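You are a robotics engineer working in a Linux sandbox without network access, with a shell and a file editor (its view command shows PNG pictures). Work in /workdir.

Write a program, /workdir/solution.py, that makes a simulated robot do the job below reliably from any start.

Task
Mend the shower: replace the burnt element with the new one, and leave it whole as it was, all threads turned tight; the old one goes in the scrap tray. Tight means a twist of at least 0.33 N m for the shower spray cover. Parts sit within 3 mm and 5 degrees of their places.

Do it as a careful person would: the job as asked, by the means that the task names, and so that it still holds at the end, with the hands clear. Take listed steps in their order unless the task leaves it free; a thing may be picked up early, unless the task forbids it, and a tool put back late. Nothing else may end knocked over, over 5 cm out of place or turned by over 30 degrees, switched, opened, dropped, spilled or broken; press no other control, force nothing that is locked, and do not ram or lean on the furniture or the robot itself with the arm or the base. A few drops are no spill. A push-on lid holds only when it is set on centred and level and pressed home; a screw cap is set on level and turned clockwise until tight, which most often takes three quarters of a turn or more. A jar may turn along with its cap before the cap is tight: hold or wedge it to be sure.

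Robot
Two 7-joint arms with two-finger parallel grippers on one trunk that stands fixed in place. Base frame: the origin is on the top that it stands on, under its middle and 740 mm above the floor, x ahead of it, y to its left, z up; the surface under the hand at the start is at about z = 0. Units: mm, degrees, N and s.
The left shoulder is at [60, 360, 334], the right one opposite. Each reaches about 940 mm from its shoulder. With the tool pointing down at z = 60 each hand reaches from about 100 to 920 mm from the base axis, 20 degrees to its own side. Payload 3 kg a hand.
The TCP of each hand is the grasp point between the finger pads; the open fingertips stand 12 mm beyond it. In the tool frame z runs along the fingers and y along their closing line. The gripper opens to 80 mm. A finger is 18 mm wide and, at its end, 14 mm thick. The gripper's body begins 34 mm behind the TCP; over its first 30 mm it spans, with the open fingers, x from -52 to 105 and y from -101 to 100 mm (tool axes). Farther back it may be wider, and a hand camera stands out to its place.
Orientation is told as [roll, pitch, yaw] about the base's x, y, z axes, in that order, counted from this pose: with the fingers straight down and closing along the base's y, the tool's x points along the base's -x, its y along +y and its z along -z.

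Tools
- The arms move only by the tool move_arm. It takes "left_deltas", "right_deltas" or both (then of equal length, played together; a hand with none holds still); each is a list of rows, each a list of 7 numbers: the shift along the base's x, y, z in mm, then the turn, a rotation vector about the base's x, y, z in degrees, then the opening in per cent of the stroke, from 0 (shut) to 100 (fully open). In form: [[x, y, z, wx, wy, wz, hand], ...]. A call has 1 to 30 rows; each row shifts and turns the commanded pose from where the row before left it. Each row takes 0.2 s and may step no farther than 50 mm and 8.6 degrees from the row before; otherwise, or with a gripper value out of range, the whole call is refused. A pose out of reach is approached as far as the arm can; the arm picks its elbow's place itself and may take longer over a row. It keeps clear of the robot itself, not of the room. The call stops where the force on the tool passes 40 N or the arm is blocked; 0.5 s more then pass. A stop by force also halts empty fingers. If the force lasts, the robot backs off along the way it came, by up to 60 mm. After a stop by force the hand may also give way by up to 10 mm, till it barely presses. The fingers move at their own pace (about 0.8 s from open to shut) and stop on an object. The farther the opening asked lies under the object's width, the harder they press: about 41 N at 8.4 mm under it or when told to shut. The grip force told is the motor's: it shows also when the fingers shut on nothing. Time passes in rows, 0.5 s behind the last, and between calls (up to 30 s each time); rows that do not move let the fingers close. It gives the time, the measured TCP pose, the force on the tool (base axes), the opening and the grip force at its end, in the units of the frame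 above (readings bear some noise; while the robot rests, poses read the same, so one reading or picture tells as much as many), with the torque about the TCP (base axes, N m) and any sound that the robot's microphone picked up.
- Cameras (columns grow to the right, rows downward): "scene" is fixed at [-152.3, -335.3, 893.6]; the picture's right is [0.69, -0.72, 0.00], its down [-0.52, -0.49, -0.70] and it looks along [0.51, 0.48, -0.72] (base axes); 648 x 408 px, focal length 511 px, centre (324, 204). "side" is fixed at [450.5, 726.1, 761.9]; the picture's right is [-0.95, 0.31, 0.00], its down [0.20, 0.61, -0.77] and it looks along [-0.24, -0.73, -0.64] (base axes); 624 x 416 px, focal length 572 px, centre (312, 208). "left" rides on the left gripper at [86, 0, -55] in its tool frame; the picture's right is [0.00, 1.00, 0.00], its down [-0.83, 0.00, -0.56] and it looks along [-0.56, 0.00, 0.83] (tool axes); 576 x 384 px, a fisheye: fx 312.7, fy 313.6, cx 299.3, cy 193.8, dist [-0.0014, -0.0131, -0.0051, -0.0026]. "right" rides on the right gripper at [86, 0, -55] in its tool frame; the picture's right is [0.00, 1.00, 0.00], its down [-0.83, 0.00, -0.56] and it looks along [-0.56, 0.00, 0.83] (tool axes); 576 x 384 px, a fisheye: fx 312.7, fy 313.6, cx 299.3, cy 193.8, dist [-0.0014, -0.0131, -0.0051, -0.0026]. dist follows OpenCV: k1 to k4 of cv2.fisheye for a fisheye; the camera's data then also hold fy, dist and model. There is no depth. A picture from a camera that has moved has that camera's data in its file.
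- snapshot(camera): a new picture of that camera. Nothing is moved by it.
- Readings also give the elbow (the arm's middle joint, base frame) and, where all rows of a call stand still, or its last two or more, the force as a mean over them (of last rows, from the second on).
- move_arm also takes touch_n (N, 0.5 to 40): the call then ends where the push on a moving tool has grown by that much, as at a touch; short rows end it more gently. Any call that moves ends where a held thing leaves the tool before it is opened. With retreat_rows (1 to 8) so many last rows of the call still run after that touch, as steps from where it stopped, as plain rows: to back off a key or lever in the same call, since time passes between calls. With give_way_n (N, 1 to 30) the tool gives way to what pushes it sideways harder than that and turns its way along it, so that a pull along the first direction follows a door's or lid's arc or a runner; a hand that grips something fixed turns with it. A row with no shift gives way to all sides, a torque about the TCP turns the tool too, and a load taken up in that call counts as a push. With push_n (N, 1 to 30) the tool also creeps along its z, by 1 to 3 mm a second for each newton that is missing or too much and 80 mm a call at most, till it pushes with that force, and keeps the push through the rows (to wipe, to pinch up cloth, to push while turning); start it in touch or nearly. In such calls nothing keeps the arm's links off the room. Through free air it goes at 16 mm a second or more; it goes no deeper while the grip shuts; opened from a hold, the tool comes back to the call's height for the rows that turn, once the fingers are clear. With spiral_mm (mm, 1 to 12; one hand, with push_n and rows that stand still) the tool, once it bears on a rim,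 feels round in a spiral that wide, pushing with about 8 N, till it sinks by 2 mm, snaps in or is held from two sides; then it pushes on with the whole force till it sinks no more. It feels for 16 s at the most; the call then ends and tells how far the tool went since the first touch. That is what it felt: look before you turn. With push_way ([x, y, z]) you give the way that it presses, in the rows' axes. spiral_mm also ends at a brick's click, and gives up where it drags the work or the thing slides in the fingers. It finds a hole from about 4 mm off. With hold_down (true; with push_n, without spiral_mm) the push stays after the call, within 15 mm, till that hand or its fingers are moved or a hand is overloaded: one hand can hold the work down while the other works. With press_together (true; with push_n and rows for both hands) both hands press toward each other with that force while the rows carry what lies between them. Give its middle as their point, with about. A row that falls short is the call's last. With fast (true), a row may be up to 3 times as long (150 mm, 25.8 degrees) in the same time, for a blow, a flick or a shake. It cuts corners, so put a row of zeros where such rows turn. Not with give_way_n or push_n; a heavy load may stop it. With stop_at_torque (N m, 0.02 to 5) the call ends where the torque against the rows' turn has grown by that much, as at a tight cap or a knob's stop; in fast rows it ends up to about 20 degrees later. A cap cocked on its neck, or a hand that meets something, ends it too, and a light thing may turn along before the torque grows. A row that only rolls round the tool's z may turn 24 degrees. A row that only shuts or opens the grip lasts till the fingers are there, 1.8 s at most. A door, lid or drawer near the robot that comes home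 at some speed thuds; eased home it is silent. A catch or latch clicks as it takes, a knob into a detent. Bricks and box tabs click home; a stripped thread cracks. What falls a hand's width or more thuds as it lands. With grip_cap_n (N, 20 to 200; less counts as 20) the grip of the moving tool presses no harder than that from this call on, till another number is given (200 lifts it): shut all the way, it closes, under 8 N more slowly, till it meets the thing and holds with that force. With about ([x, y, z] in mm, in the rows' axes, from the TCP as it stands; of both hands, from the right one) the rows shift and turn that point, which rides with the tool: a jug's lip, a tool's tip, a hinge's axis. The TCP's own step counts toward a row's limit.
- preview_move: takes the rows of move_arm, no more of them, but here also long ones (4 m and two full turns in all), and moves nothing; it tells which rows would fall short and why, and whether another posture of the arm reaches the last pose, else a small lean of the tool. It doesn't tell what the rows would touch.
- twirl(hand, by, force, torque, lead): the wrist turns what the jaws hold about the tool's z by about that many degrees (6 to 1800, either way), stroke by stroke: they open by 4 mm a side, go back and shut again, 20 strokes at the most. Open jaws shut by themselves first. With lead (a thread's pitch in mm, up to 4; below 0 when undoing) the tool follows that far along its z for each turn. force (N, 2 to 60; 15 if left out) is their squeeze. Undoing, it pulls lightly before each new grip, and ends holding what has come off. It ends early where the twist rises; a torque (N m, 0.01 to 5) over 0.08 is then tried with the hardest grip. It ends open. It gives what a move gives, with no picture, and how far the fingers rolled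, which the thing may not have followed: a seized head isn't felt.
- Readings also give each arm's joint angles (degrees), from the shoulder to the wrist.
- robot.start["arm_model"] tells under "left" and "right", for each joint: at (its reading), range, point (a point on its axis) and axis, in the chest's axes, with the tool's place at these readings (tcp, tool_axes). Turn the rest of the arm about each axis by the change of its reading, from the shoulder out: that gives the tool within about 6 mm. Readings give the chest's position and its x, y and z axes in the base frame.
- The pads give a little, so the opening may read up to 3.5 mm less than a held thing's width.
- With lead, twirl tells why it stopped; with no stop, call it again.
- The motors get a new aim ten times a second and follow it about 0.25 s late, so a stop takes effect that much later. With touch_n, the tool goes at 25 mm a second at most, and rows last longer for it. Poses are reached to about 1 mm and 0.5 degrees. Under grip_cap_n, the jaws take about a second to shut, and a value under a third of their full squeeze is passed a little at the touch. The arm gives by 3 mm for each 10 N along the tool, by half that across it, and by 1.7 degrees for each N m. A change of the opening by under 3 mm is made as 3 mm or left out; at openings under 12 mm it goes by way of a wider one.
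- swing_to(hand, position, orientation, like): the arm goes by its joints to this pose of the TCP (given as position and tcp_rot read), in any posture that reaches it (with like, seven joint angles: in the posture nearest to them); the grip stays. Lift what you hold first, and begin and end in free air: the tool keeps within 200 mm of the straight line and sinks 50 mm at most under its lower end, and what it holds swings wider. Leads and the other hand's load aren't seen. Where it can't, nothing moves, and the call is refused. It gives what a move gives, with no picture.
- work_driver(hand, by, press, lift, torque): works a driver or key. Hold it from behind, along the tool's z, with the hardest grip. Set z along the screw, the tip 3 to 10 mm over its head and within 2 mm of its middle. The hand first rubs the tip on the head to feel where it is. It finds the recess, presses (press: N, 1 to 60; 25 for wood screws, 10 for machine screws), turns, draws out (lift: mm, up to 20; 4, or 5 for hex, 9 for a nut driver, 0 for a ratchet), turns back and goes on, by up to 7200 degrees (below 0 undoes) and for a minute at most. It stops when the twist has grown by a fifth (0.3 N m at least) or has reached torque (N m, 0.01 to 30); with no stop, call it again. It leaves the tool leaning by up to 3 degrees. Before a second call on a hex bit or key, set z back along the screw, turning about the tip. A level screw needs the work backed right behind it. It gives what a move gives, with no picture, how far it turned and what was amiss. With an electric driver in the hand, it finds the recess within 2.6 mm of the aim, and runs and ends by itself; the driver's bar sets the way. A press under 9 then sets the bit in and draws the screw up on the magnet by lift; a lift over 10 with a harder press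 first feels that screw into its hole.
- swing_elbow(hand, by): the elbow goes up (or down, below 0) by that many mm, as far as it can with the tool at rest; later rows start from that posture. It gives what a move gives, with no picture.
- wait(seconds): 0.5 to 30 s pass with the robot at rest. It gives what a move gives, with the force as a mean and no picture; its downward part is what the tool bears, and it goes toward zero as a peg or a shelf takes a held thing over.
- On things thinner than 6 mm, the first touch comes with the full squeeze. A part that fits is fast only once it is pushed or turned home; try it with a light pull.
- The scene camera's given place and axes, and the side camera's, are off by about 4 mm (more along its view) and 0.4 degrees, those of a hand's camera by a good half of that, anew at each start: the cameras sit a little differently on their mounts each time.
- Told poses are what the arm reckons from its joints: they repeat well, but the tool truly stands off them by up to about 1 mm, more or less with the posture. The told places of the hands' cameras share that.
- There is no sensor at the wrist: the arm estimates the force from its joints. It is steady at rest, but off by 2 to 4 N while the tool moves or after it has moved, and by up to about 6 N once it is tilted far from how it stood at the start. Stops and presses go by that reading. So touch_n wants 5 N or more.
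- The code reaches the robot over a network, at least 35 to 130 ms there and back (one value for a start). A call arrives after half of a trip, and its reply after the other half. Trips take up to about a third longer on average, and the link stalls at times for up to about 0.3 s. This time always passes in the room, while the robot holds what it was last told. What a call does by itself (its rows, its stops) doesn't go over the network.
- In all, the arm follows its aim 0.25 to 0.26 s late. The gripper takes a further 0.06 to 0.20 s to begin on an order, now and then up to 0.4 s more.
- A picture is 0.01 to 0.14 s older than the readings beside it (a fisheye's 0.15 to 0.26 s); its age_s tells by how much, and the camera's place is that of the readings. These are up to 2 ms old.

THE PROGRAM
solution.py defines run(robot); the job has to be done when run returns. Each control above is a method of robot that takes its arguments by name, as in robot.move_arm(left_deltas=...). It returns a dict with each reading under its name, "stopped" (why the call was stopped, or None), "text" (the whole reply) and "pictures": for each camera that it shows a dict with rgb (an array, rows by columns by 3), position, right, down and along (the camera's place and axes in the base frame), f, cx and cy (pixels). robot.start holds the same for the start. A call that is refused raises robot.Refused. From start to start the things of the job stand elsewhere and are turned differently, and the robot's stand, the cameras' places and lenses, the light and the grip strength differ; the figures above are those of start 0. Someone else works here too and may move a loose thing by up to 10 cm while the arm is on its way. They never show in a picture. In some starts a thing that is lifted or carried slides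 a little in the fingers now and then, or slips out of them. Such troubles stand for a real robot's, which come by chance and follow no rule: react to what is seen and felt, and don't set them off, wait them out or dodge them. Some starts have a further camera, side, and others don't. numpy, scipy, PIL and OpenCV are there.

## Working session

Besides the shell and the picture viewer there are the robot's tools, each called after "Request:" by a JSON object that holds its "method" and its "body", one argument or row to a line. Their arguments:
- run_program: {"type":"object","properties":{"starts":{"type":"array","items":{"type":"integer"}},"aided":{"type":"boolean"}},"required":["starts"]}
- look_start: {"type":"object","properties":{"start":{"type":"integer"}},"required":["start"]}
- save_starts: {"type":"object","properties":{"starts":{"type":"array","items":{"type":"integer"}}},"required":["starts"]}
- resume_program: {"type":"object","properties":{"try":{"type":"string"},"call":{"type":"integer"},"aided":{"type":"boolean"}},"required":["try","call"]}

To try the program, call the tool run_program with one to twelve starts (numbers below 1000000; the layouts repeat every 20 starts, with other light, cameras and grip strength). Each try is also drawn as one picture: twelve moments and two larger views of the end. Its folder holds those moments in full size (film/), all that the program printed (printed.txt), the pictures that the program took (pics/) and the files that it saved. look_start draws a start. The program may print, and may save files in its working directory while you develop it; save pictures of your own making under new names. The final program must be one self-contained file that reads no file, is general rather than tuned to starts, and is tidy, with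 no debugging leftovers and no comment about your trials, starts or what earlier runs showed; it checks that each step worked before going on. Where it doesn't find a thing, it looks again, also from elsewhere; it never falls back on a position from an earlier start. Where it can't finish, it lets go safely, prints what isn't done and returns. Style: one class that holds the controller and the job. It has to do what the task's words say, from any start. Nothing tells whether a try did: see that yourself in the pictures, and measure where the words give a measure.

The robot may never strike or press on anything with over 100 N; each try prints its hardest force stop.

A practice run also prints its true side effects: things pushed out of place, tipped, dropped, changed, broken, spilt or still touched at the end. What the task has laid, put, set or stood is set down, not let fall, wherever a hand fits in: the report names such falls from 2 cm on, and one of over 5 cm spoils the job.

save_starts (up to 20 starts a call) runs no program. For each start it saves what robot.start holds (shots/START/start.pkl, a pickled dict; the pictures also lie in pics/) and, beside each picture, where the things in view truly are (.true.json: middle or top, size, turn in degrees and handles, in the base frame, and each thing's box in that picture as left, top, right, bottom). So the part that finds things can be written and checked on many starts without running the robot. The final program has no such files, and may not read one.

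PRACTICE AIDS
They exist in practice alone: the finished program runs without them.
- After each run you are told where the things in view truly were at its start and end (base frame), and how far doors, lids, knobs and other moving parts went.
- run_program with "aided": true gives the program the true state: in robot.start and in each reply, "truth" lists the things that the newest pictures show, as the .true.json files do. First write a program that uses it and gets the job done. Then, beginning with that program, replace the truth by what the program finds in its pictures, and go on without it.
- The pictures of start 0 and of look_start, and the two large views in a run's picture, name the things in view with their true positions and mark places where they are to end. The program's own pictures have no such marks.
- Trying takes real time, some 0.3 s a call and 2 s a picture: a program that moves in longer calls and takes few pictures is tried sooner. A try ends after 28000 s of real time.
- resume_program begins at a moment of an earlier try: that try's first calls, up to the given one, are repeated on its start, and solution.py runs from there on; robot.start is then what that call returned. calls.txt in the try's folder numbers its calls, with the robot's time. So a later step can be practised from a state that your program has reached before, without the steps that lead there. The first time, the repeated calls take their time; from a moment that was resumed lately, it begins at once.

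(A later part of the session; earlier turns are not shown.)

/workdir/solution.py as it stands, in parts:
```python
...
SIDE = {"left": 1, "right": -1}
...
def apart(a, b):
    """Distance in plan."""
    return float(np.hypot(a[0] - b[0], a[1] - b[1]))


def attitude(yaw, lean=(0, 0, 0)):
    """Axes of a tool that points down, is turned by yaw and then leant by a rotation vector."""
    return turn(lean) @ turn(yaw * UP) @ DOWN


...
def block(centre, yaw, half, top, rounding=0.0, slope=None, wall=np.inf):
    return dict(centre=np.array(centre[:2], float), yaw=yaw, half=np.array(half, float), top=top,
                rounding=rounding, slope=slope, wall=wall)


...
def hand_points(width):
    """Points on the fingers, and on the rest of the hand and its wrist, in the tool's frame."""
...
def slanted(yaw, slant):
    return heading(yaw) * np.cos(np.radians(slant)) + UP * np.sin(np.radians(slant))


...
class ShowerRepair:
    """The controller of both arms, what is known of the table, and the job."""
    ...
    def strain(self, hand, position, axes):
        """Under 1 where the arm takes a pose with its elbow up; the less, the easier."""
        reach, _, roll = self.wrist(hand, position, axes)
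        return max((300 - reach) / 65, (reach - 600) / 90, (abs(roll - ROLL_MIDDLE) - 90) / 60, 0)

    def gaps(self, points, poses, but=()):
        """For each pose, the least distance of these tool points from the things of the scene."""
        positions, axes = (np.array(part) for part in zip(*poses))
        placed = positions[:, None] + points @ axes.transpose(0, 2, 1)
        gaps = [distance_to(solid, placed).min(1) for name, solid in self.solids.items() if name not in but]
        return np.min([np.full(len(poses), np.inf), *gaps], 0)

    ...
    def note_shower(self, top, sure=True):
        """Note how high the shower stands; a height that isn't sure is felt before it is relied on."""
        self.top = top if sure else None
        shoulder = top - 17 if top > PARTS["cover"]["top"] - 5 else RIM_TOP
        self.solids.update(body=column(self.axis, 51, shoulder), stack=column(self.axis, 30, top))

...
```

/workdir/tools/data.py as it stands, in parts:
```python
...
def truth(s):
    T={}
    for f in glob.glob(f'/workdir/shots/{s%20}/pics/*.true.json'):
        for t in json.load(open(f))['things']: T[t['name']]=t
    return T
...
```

View /workdir/v/show.png

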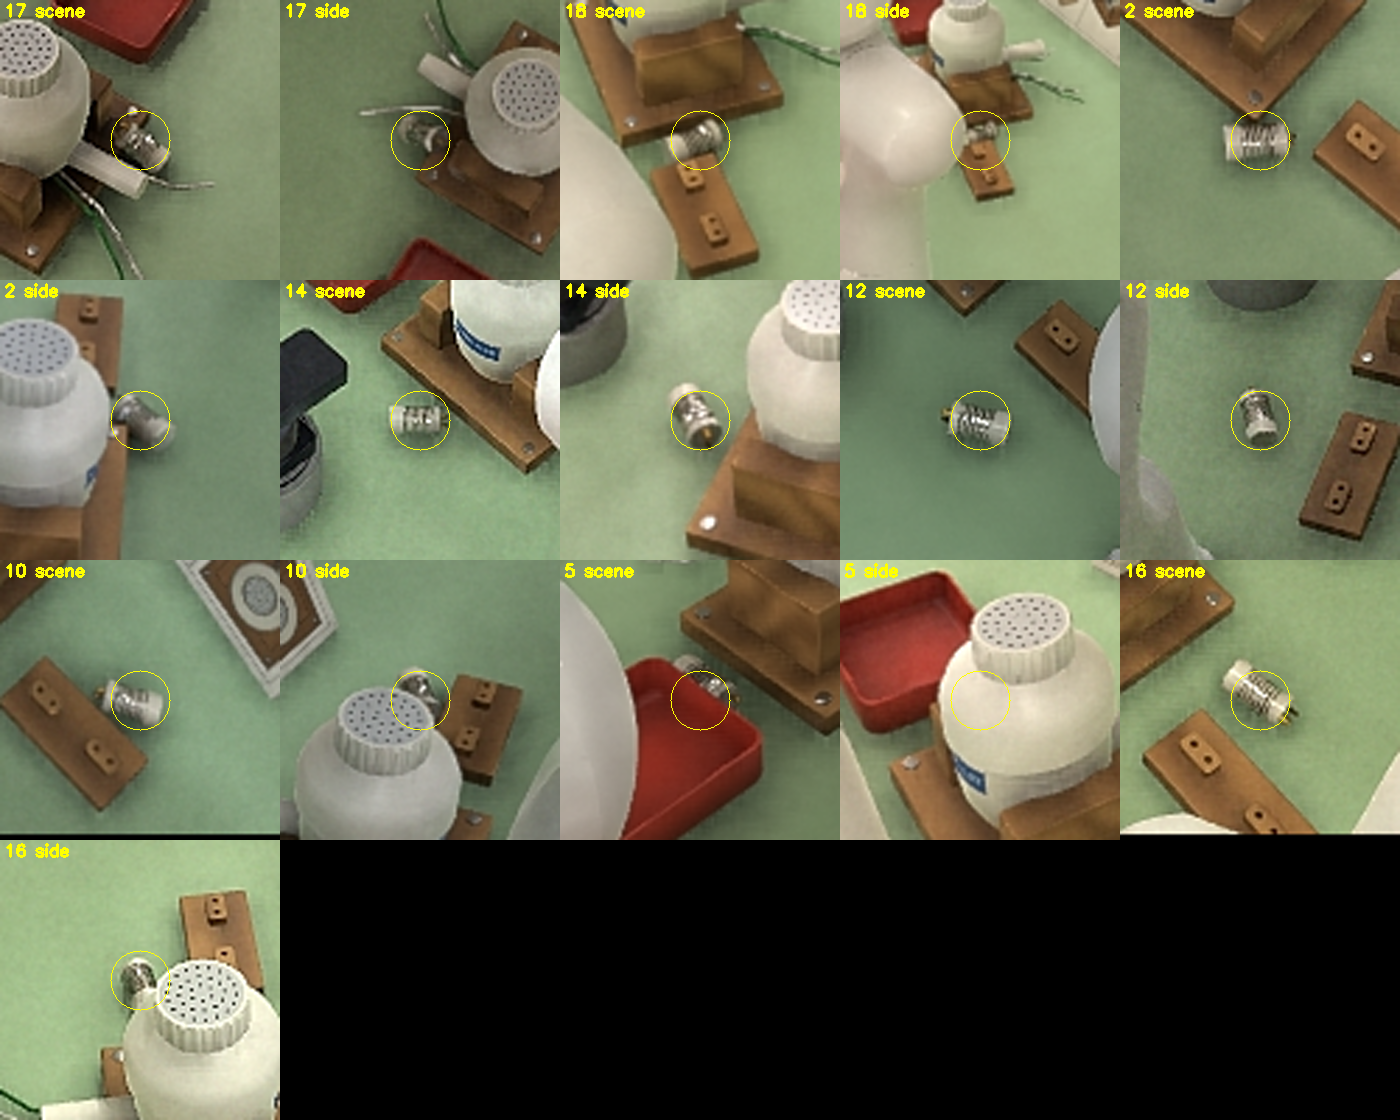

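```bash
cd /workdir; cat > tools/t_grip.py <<'E'
import sys, numpy as np, importlib.util, time
sys.path.insert(0,'/workdir/tools'); from data import truth
spec=importlib.util.spec_from_file_location('solution','/workdir/solution.py'); S=importlib.util.module_from_spec(spec); spec.loader.exec_module(S)
globals().update({k:v for k,v in vars(S).items() if not k.startswith('__')})
np.set_printoptions(precision=1,suppress=True,linewidth=200)
PINS={0:70,1:38,2:-44,3:-110,4:102,5:180,6:(153,22),7:0,8:92,9:-22,10:121,11:16,12:123,13:19,14:-43,15:48,16:-80,17:(138,29),18:12,19:79}
class R:
    start={'chest position':[0,0,334],'arm_model':{h:{'point':[None,np.array([60,360*d,0.])]} for h,d in SIDE.items()},**{h+'_position':[0,0,0] for h in SIDE},**{h+'_tcp_rot':[0,0,0] for h in SIDE}}
def scene(l):
    T=truth(l); j=ShowerRepair(R); a=j.axis=np.array(T['shower spray cover']['centre'][:2],float); j.note_shower(97)
    j.solids.update(plate=block(a,0,(64,86),15),cheeks=block(a,0,(42,72),67),pipe=block(a+[70,0],0,(36,11),68),rest=block(a+[-31,-176],0,(25,50),20),
        tray=block(a+[-15,185],0,(50,60),30,rounding=10,wall=4),leaflet=block((a[0]+335,48),0,(100,230),270,slope=2.0))
    j.helper,j.fitter=sorted(SIDE,key=lambda h:apart(a,j.shoulder[h])-20*SIDE[h])
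    p=PINS[l]; return j,np.array(T['new element']['centre'],float),slanted(*(p if isinstance(p,tuple) else (p,0)))
E
cat > /tmp/t.py <<'E'
exec(open('/workdir/tools/t_grip.py').read())
rng=np.random.default_rng(0)
for l in (17,18,2,5,7,14,15,12):
    j,c,axis=scene(l); c=c-3*axis
    def ev(x,endways):
        yaw,lx,ly,along,depth=x
        axes=attitude(yaw,(lx,ly,0)); d=np.degrees(np.arcsin(abs(axis@axes[:,1])))
        if (d<72 if endways else d>30) or abs(axis@axes[:,2])>.7 or abs(along)>14 or not 0<=depth<=9: return -99,None
        r=np.radians(d); half=23.5*np.sin(r)+9*np.cos(r) if endways else (11.5+9*np.sin(r))/np.cos(r)
        pos=c+(3 if endways else along)*axis-depth*axes[:,2]; f,b=hand_points(2*half+8); P=[(pos,axes),(pos-12*axes[:,2],axes),(pos-25*axes[:,2],axes)]
        tip=min(j.gaps(f,P).min(),pos[2]+(f@axes[2]).min()); room=min(j.gaps(b,P).min(),pos[2]+(b@axes[2]).min())
        return min(tip+4,room),(round(tip,1),round(room,1),round(d),[round(j.strain(h,pos,axes),1) for h in (j.helper,j.fitter)])
    for endways in (0,1):
        X=rng.uniform([-180,-50,-50,-14,0],[180,50,50,14,9],(1200,5)); v=np.array([ev(x,endways)[0] for x in X]); out=[]
        for x in X[np.argsort(-v)[:4]]:
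            b=ev(x,endways)
            for k in range(150):
                y=x+rng.normal(size=5)*[6,5,5,3,1.5]*(1-k/170); e=ev(y,endways)
                if e[0]>b[0]: x,b=y,e
            out.append((b[0],x,b[1]))
        for o in sorted(out,key=lambda o:-o[0])[:2]: print(l,'end' if endways else 'side',round(o[0],1),o[1],[float(v) if not isinstance(v,list) else [float(u) for u in v] for v in o[2]] if o[2] else None)
E
time python3 /tmp/t.py
```

```text
17 side 7.4 [ -2.1 -22.9   2.3  -0.2   8.6] [3.4, 8.9, 19.0, [0.0, 0.1]]
17 side 4.8 [-183.8  -13.2   14.8   13.7    6.6] [0.8, 5.0, 25.0, [0.1, 0.0]]
17 end 4.5 [ 49.1 -22.5  43.4  -8.5   9. ] [0.5, 9.5, 76.0, [0.0, 0.8]]
17 end 4.4 [ 48.6 -17.9  40.9  -4.    8.9] [0.4, 11.0, 77.0, [0.0, 0.8]]
18 side 2.0 [-140.5   26.8  -19.6    8.1    8.9] [-2.0, 5.5, 29.0, [0.0, 0.6]]
18 side 2.0 [-140.9   22.8  -10.    12.     8.8] [-2.0, 2.2, 29.0, [0.0, 0.6]]
18 end 9.5 [88.7 16.3 -0.3  0.2  9. ] [5.5, 9.5, 77.0, [1.1, 0.5]]
18 end 9.3 [88.3 16.2 -0.6  8.1  9. ] [5.5, 9.3, 76.0, [1.2, 0.6]]
2 side 3.7 [-14.1  -4.6 -16.2 -13.    2.2] [-0.3, 4.7, 30.0, [0.4, 0.8]]
2 side 3.2 [-70.4  26.3  -1.6   0.8   8.9] [-0.8, 5.1, 28.0, [0.0, 1.4]]
2 end 7.2 [63.5  8.2 -7.7 -2.8  9. ] [3.2, 7.6, 73.0, [1.4, 1.3]]
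2 end 6.2 [63.8 13.2 -6.6  2.3  5.6] [2.2, 6.2, 72.0, [1.4, 1.3]]
5 side 2.8 [-154.   -19.6   18.8   -8.4    9. ] [-1.2, 3.9, 28.0, [0.2, 0.0]]
5 side 0.8 [-158.9  -10.8   25.7  -13.4    9. ] [-3.2, 1.1, 21.0, [0.2, 0.0]]
5 end 3.6 [-72.  -11.1  -1.5  -2.8   6.1] [-0.4, 3.6, 72.0, [1.5, 0.0]]
5 end 3.2 [103.7 -22.3  -0.1  11.5   8.9] [-0.8, 3.7, 76.0, [0.0, 1.2]]
7 side 3.2 [156.9 -10.6   3.  -12.5   8.9] [-0.8, 5.3, 23.0, [1.2, 0.0]]
7 side 2.7 [-181.3    2.5  -33.   -12.5    6. ] [-1.3, 6.9, 0.0, [1.1, 0.0]]
7 end 3.8 [-106.2   -9.9   -4.7   -3.2    7.4] [-0.2, 3.9, 73.0, [1.2, 0.8]]
7 end 3.4 [-77.8 -11.5 -11.1   5.    8.5] [-0.6, 7.2, 74.0, [1.3, 1.2]]
14 side 6.2 [135.5   8.5 -10.6  -1.6   9. ] [2.2, 6.4, 1.0, [1.0, 0.0]]
14 side 5.8 [140.3   8.1  -9.7  -7.8   8.4] [1.9, 5.8, 3.0, [0.9, 0.0]]
14 end 3.1 [ 34.4 -12.2  -4.8  -0.2   8.8] [-0.9, 3.3, 72.0, [0.1, 1.2]]
14 end 1.4 [-147.6   -9.1   -5.4   -2.7    8.5] [0.8, 1.4, 72.0, [0.3, 0.0]]
15 side 12.9 [32.6  0.1 -0.1 -8.6  8.9] [8.9, 15.8, 15.0, [1.1, 1.1]]
15 side 12.8 [37.   0.3 -0.7 -5.7  9. ] [8.8, 13.6, 11.0, [1.1, 1.2]]
15 end 10.9 [-24.4  -4.6 -10.   -3.4   8.6] [6.9, 12.1, 72.0, [0.9, 0.2]]
15 end 10.6 [-24.2  -3.2  -7.8  12.8   8.1] [6.6, 13.4, 72.0, [0.9, 0.2]]
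12 side 12.9 [120.   -0.1   0.1 -11.6   9. ] [8.9, 16.9, 3.0, [0.3, 2.2]]
12 side 12.5 [93.3 -1.7 -0.4 12.8  8.9] [8.5, 14.0, 30.0, [0.7, 1.9]]
12 end 12.5 [-132.6    1.7   -1.5    1.9    8.9] [8.5, 15.5, 76.0, [0.0, 2.1]]
12 end 12.4 [45.4  1.9 -2.   8.   8.9] [8.4, 13.5, 78.0, [1.5, 2.1]]
real	0m23.758s
user	0m23.892s
sys	0m0.060s
```

```bash
cd /workdir; ls; wc -l src/* tools/*
```

```text
exp
pics
runs
shots
solution.py
src
start0
tools
v
   161 src/a_geometry.py
   241 src/b_vision.py
    99 src/c_finders.py
   303 src/d_control.py
   654 src/e_job.py
     4 tools/br.sh
     4 tools/build.sh
    28 tools/cam.py
     8 tools/data.py
    51 tools/devlib.py
    71 tools/devlog.py
    12 tools/kin.py
     4 tools/lastpics.sh
     4 tools/lg.sh
     2 tools/mk.sh
    85 tools/mock.py
    14 tools/mont.py
    19 tools/offline.py
     3 tools/pr.sh
    20 tools/replay.py
     7 tools/rot.py
    10 tools/show.py
    17 tools/t_cal.py
    25 tools/t_elem.py
    14 tools/t_grip.py
    11 tools/t_rings.py
    16 tools/t_survey.py
  1887 total
```

```bash
cd /workdir; cat src/a_*.py src/b_*.py
```

```text
"""Mends the electric shower with two arms.

One hand, the fitter, takes off the cover, the strainer and the chamber with its seal, lays the
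burnt element in the scrap tray and builds the shower up again. The other hand, the helper, picks
up the new element, passes it over head first and shows the fitter where its pins are.
Lengths are in mm, angles in degrees, forces in N.
"""
import itertools

import cv2
import numpy as np
from scipy import ndimage
from scipy.optimize import least_squares, minimize
from scipy.spatial.transform import Rotation

UP = np.array([0.0, 0.0, 1.0])
DOWN = np.diag([-1.0, 1.0, -1.0])
SIDE = {"left": 1, "right": -1}
CAMERA = np.array([86.0, 0.0, -55.0])
CAMERA_SLANT = 34
FINGERTIP = 12
ROLL_MIDDLE, ROLL_SPAN = -45, 142
WORK_AREA = (300, 0), (340, 680)

# The parts. top: height in the whole shower; below: height of the shower once the part is off;
# depth: how far under its top it is gripped; grip and push: forces to hold it and to snap it home;
# thread: how far it is screwed down; look: the material that shows it; rings: its outline as (height, radius).
ELEMENT = dict(top=133, below=97, height=47, depth=8, width=22)
PARTS = {
    "cover": dict(top=154, below=143, height=67, depth=8, width=57, grip=40, thread=6.3, look="pale",
                  rings=((0, 50.5), (22, 50), (38, 42), (67, 28))),
    "strainer": dict(top=143, below=140, height=11, depth=-2.5, width=49, grip=25, look="pale",
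                     rings=((10, 23.5), (11, 23.5))),
    "chamber": dict(top=140, below=133, height=55, depth=8, width=43.5, grip=30, push=36, look="blue",
                    rings=((31, 22), (55, 22))),
    "burnt element": dict(ELEMENT, grip=25, look="dark"),
    "new element": dict(ELEMENT, grip=40, push=34, look="pale"),
}
RIM_TOP, SOCKET_TOP, TRAY_FLOOR, LOOSE_TOP = 97, 92, 4, 80
HOLE_RINGS = np.array([6.5, 13.5, 20.5])
ELEMENT_RADIUS, ELEMENT_BODY, PIN_LENGTH, PIN_SPACING = 11.5, 41, 6, 12
PINS_OUT = (ELEMENT_BODY + PIN_LENGTH) / 2
PITCH, TIGHT = 2, 0.55


# Geometry

def turn(vector):
    """The matrix of a rotation vector."""
    return Rotation.from_rotvec(np.asarray(vector, float), degrees=True).as_matrix()


def heading(angle):
    return np.array([np.cos(np.radians(angle)), np.sin(np.radians(angle)), 0.0])


def bearing(vector):
    return np.degrees(np.arctan2(vector[1], vector[0]))


def wrap(angle, period=360):
    return (angle + period / 2) % period - period / 2


def unit(vector):
    return vector / max(np.linalg.norm(vector), 1e-9)


def at(point, height):
    return np.array([point[0], point[1], height], float)


def apart(a, b):
    """Distance in plan."""
    return float(np.hypot(a[0] - b[0], a[1] - b[1]))


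def attitude(yaw, lean=(0, 0, 0)):
    """Axes of a tool that points down, is turned by yaw and then leant by a rotation vector."""
    return turn(lean) @ turn(yaw * UP) @ DOWN


def yaw_and_lean(axes):
    lean = unit(np.cross(-UP, axes[:, 2])) * np.degrees(np.arccos(np.clip(-axes[2, 2], -1, 1)))
    return bearing(-(turn(-lean) @ axes)[:, 0]), lean


def circle(centre, axis, radius, count=32):
    first = unit(np.cross(axis, UP if abs(axis[2]) < 0.9 else heading(0)))
    angles = np.linspace(0, 2 * np.pi, count, endpoint=False)[:, None]
    return centre + radius * (np.cos(angles) * first + np.sin(angles) * np.cross(axis, first))


def plan_grid(centre, half, step):
    """Points in plan, indexed by x and then y."""
    lines = [c + np.arange(-h, h + step / 2, step) for c, h in zip(centre[:2], half)]
    return np.stack(np.meshgrid(*lines, indexing="ij"), -1)


def raised(points, height):
    return np.concatenate([points[..., :2], np.full(points.shape[:-1] + (1,), float(height))], -1)


def ramp(value, low, high):
    return np.clip((value - low) / (high - low), 0, 1)


# Obstacles: upright prisms with rounded corners, which may be hollow or have a front that leans back

def block(centre, yaw, half, top, rounding=0.0, slope=None, wall=np.inf):
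    return dict(centre=np.array(centre[:2], float), yaw=yaw, half=np.array(half, float), top=top,
                rounding=rounding, slope=slope, wall=wall)


def column(centre, radius, top):
    return block(centre, 0, (radius, radius), top, radius)


def distance_to(solid, points):
    """Signed distance of points from a prism."""
    local = (points[..., :2] - solid["centre"]) @ turn(solid["yaw"] * UP)[:2, :2]
    beyond = np.abs(local) - solid["half"] + solid["rounding"]
    side = np.linalg.norm(np.maximum(beyond, 0), axis=-1) + np.minimum(beyond.max(-1), 0) - solid["rounding"]
    side = np.maximum(side, -side - solid["wall"])
    over = points[..., 2] - solid["top"]
    gap = np.hypot(np.maximum(side, 0), np.maximum(over, 0)) + np.minimum(np.maximum(side, over), 0)
    if solid["slope"]:
        face = points[..., 2] - solid["slope"] * (local[..., 0] + solid["half"][0])
        gap = np.maximum(gap, face / np.hypot(1, solid["slope"]))
    return gap


def box_points(xs, ys, zs, step):
    lines = [np.linspace(a, b, int(np.ceil((b - a) / step)) + 1) for a, b in (xs, ys, zs)]
    return np.array(list(itertools.product(*lines)))


def hand_points(width):
    """Points on the fingers, and on the rest of the hand and its wrist, in the tool's frame."""
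    finger = np.concatenate([box_points((-9, 9), (0, 13), (-5, 12), 9), box_points((-10, 10), (12, 26), (-30, -20), 14)])
    finger = finger + [0, width / 2, 0]
    body = [box_points((-17, 17), (-100, 100), (-34, -34), 17), box_points((-21, 21), (-101, 101), (-105, -60), 42),
            box_points((-52, -52), (-16, 16), (-79, -44), 18), box_points((-25, 25), (-95, 95), (-155, -125), 50)]
    body += [box_points((x, x), (-14, 14), (z, z), 28) for x, z in ((97, -48), (109, -68), (73, -60), (86, -81), (50, -78))]
    body += [circle(z * UP, UP, 52, 10) for z in (-140, -180, -220, -265)]
    return np.concatenate([finger, finger * [1, -1, 1]]), np.concatenate(body)


def footprint(part):
    """The radius that a part takes up in plan."""
    return max(28, part["rings"][0][1]) if "rings" in part else 27


def element_points(centre, axis):
    """Points on an element whose body has this middle and whose pins point along axis."""
    tips = circle(centre + (ELEMENT_BODY / 2 + PIN_LENGTH) * axis, axis, PIN_SPACING / 2)
    return np.concatenate([cylinder(centre, axis, ELEMENT_RADIUS, ELEMENT_BODY), tips])[::2]


def cylinder(centre, axis, radius, length):
    return np.concatenate([circle(centre + end * length / 2 * axis, axis, radius) for end in (-1, 1)])


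# Pictures

def distortion(angle, view):
    return angle * np.polyval([*view["dist"][::-1], 1], angle ** 2)


def project(view, points):
    """Column and row of points in a fisheye picture."""
    local = (points - view["origin"]) @ view["axes"].T
    radial = np.hypot(local[..., 0], local[..., 1]) + 1e-9
    angle = np.minimum(np.arctan2(radial, local[..., 2]), 1.35)
    return view["centre"] + view["focal"] * local[..., :2] * (distortion(angle, view) / radial)[..., None]


def rays(view, pixels):
    flat = (pixels - view["centre"]) / view["focal"]
    radial = np.linalg.norm(flat, axis=-1) + 1e-9
    angle = radial
    for _ in range(6):
        angle = angle + radial - distortion(angle, view)
    return np.concatenate([flat * (np.sin(angle) / radial)[..., None], np.cos(angle)[..., None]], -1) @ view["axes"]


def pick(image, pixels):
    return ndimage.map_coordinates(image, [pixels[..., 1], pixels[..., 0]], order=1)


def sample(view, name, points):
    return pick(view[name], project(view, points))


def tints(rgb):
    """Log brightness, and the logs of red and of blue over green."""
    logs = np.log(cv2.GaussianBlur(np.asarray(rgb, np.float32), (0, 0), 0.8) + 4)
    return logs.mean(-1), logs[..., 0] - logs[..., 1], logs[..., 2] - logs[..., 1]


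def materials(rgb, table_tint):
    """How much each pixel looks like each material, judged against the table's own tint."""
    light, red, blue = tints(rgb)
    red, blue = red - table_tint[0], blue - table_tint[1]
    grey = ramp(blue + 0.25 * np.minimum(red, 0.2), 0.06, 0.17) * ramp(red, 0.62, 0.5) * ramp(blue - red, 0.36, 0.26)
    dark = ramp(np.median(light) - light, 1.05, 1.35) * ramp(red, 0.75, 0.55) * ramp(blue - red, 0.6, 0.3)
    return dict(light=light, pale=grey * (1 - dark), dark=dark,
                table=(1 - grey) * ramp(red, 0.3, 0.2) * ramp(np.abs(blue), 0.2, 0.12),
                wood=ramp(red, 0.2, 0.3) * ramp(red, 0.72, 0.6) * ramp(blue, 0.06, 0),
                red=ramp(red, 0.55, 0.75), blue=ramp(blue - red, 0.3, 0.6),
                brass=ramp(red - blue, 0.2, 1.0) * ramp(blue, 0, -0.2))


def all_rays(view, step):
    rows, columns = view["light"].shape
    lines = [np.arange(step / 2 - 0.5, count, step) for count in (columns, rows)]
    return rays(view, np.stack(np.meshgrid(*lines), -1))


def full_size(view, mask):
    return cv2.resize(mask.astype(np.float32), view["light"].shape[::-1], interpolation=cv2.INTER_LINEAR)


def past_the_hand(view, position, axes, width):
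    """The pixels that the camera's own hand doesn't fill."""
    way, eye = all_rays(view, 2) @ axes, (view["origin"] - position) @ axes
    hidden = way[..., 2] < -0.36 * way[..., 0]
    for x in np.linspace(-10, 10, 9):
        reach = (x - eye[0]) / np.minimum(way[..., 0], -1e-6)
        y, z = np.abs(eye[1] + reach * way[..., 1]) - width / 2, eye[2] + reach * way[..., 2]
        hidden |= (z < 14) & (y > -2) & (y < 17 + 14 * ramp(z, 0, -20))
    return full_size(view, ~hidden)


def without(view, solids, floor=0):
    """The view with what these solids hide of the level at floor marked as unseen."""
    way = all_rays(view, 4)
    length = (view["origin"][2] - floor) / np.maximum(-way[..., 2], 1e-6)
    gone, free = np.zeros_like(length), length < 1500
    while (going := free & (gone < length)).any():
        points = view["origin"] + gone[going, None] * way[going]
        gap = np.min([distance_to(solid, points) for solid in solids], 0)
        free[going] = gap > 2
        gone[going] += np.maximum(gap, 6)
    return dict(view, seen=view["seen"] * full_size(view, free))


def in_any(views, name, points):
    return np.max([sample(view, name, points) * sample(view, "seen", points) for view in views], 0)


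def in_all(views, name, points):
    """The least share of a material among the views that show each point; 0 where none does."""
    seen = np.array([sample(view, "seen", points) > 0.5 for view in views])
    return np.where(seen, [sample(view, name, points) for view in views], 1).min(0) * seen.any(0)


def filtered(image, kernel):
    return cv2.filter2D(image.astype(np.float32), -1, (kernel / kernel.sum()).astype(np.float32),
                        borderType=cv2.BORDER_CONSTANT)


def ring_mean(image, step, inner, outer):
    radius = np.linalg.norm(plan_grid((0, 0), [step * np.ceil(outer / step)] * 2, step), axis=-1)
    return filtered(image, (radius >= inner) & (radius <= outer))


def peak(image):
    return np.unravel_index(np.argmax(image), image.shape)


def fit_box(inside, outside, grid, half, yaws, band, front_only=False):
    """Score, centre and yaw of the rectangle that has the one map just inside it and the other just outside."""
    step = grid[1, 0, 0] - grid[0, 0, 0]
    cells = plan_grid((0, 0), [step * np.ceil((np.hypot(*half) + band) / step)] * 2, step)
    best = (-1, None, None)
    for yaw in yaws:
        local = cells @ turn(yaw * UP)[:2, :2]
        edge = (np.abs(local) - half).max(-1)
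        used = (np.abs(edge) < band) & ((local[..., 0] < 40 - half[0]) | (not front_only))
        score = filtered(inside, used & (edge < 0)) * filtered(outside, used & (edge >= 0))
        best = max(best, (float(score.max()), grid[peak(score)], yaw), key=lambda found: found[0])
    return best


def blobs(image, grid, count, spacing):
    """Places and strengths of the strongest peaks of a map on a regular grid."""
    step = np.linalg.norm(grid[1, 0] - grid[0, 0])
    top = (image == ndimage.maximum_filter(image, 2 * int(spacing / step) + 1)) & (image > 0)
    top[[0, -1]] = top[:, [0, -1]] = False
    found = []
    for i, j in sorted(np.argwhere(top).tolist(), key=lambda cell: -image[tuple(cell)])[:count]:
        place = grid[i, j].copy()
        for a, b in (((i - 1, j), (i + 1, j)), ((i, j - 1), (i, j + 1))):
            bend = max(2 * image[i, j] - image[a] - image[b], 1e-9)
            place += (grid[b] - grid[i, j]) * (image[b] - image[a]) / (2 * bend)
        found.append((place, float(image[i, j])))
    return found


def dark_spots(view, centre, reach, size, count):
    """The darkest spots of about this radius on the level plane round centre."""
    step = size / 3
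    grid = raised(plan_grid(centre, (reach, reach), step), centre[2])
    light = sample(view, "light", grid)
    depth = ndimage.gaussian_filter(light, 5) - ndimage.gaussian_filter(light, 2)
    return blobs(depth * (ndimage.minimum_filter(sample(view, "seen", grid), 9) > 0.9), grid, count, 2 * size)


def spray_holes(view, near, reach=15):
    """The middle of the cover's three rings of holes, in space, or None."""
    spots = np.array([place for place, _ in dark_spots(view, near, reach + 24, 1.1, 90)]).reshape(-1, 3)[:, :2]
    if len(spots) < 20:
        return None

    def misses(fit, points):
        radius = np.linalg.norm(points - fit[..., None, :2], axis=-1) / fit[..., 2:]
        return radius - HOLE_RINGS[np.abs(radius[..., None] - HOLE_RINGS).argmin(-1)]

    tries = np.concatenate([raised(plan_grid(near, (reach, reach), 0.7), s).reshape(-1, 3) for s in (0.92, 0.96, 1, 1.04, 1.08)])
    fit = tries[np.argmax(np.exp(-2 * misses(tries, spots) ** 2).sum(-1))]
    for limit in (1.2, 0.6):
        holes = spots[np.abs(misses(fit, spots)) < limit]
        if len(holes) < 24:
            return None
        fit = least_squares(misses, fit, args=(holes,), loss="soft_l1", f_scale=0.15).x
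    if np.median(np.abs(misses(fit, holes))) > 0.17:
        return None
    return view["origin"] + (at(fit, near[2]) - view["origin"]) / fit[2]


def outline_contrast(view, name, points, band):
    """Along the outline of the points' convex hull: how much more of a material lies inside than outside."""
    pixels = project(view, points)
    hull = pixels[cv2.convexHull(pixels.astype(np.float32), returnPoints=False)[:, 0]]
    edges = np.roll(hull, -1, 0) - hull
    lengths = np.linalg.norm(edges, axis=1) + 1e-9
    pieces = np.ceil(lengths / 2).astype(int)
    edge = np.repeat(np.arange(len(hull)), pieces)
    share = (np.arange(len(edge)) - (np.cumsum(pieces) - pieces)[edge] + 0.5) / pieces[edge]
    line = hull[edge] + share[:, None] * edges[edge]
    scale = view["focal"][0] / np.linalg.norm(points.mean(0) - view["origin"])
    outward = (edges[:, ::-1] * [1, -1] / lengths[:, None])[edge] * max(band * scale, 1.5)
    probes = line + np.array([-1, -0.4, 0.4, 1])[:, None, None] * outward
    weights = (lengths / pieces)[edge] * pick(view["seen"], probes).min(0) / lengths.sum()
    return weights @ (np.array([0.5, 0.5, -0.5, -0.5]) @ pick(view[name], probes)), weights.sum()


def fit_outline(views, name, shape, start, steps, cost=lambda fit: 0, bands=(4, 1.5)):
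    """Fit the convex bodies shape(fit) to a material's outline; gives the fit and its contrast."""
    def contrast(fit, band):
        found = np.array([outline_contrast(view, name, body, band) for body in shape(fit) for view in views])
        return found[:, 0].mean() / max(found[:, 1].mean(), 0.4)

    fit = np.array(start, float)
    for band in bands:
        simplex = np.vstack([fit, fit + np.diag(steps) * band / 4])
        fit = minimize(lambda f: cost(f) - contrast(f, band), fit, method="Nelder-Mead",
                       options=dict(initial_simplex=simplex, xatol=0.2, fatol=2e-3, maxfev=200)).x
    return fit, contrast(fit, bands[-1])


def corrected(view, error):
    """The view with its camera shifted and turned, in its own axes, by the error of its mount."""
    return dict(view, origin=view["origin"] + error[:3] @ view["axes"], axes=turn(error[3:]) @ view["axes"])


def fit_mount(sightings, height):
    """The mount's error and the place of a mark at a known height, from (view, place seen) pairs."""
    def misses(fit):
        mark, out = at(fit[6:], height), [fit[:3] / 3, fit[3:6] / 0.25]
        for view, seen in sightings:
            true, told = corrected(view, fit[:6]), view["axes"] @ (seen - view["origin"])
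            miss = true["axes"] @ (mark - true["origin"]) - told
            along = (miss @ unit(told)) * unit(told)
            out.append((miss - along) / 0.2 + along / (0.4 * (np.linalg.norm(told) / 140) ** 2))
        return np.concatenate(out)

    fit = least_squares(misses, np.r_[np.zeros(6), sightings[0][1][:2]], loss="soft_l1", f_scale=2)
    return fit.x[:6], fit.x[6:], float(np.abs(fit.fun[6:]).max())


def find_pair(view, values, centre, axes, reach):
    """Two spots of high value a pin spacing apart, on the plane of axes' x and y through centre.

    Gives their middle and the direction of their line in that plane, or None.
    """
    step, half = 0.4, reach + PIN_SPACING
    plane = plan_grid((0, 0), (half, half), step)
    image = pick(values, project(view, centre + plane @ axes[:, :2].T))
    image = ndimage.gaussian_filter(image, 1 / step) - ndimage.gaussian_filter(image, 4 / step)
    middles = plan_grid((0, 0), (reach, reach), 0.6).reshape(-1, 1, 2)
    arms = np.array([PIN_SPACING / 2 * heading(angle)[:2] for angle in range(0, 180, 6)])
    pairs = np.array([middles + arms, middles - arms]).reshape(2, -1, 2)
    strengths = pick(image, (pairs[..., ::-1] + half) / step).min(0)
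    if strengths.max() < 0.15:
        return None
    spots, weights = pairs[:, strengths.argmax()], np.maximum(image - 0.3 * strengths.max(), 0)
    for _ in range(3):
        near = weights * (np.linalg.norm(plane - spots[:, None, None], axis=-1) < 5.5)
        spots = np.tensordot(near, plane, 2) / near.sum((1, 2))[:, None]
    return (spots.mean(0), bearing(spots[0] - spots[1])) if abs(apart(*spots) - PIN_SPACING) < 2 else None
```

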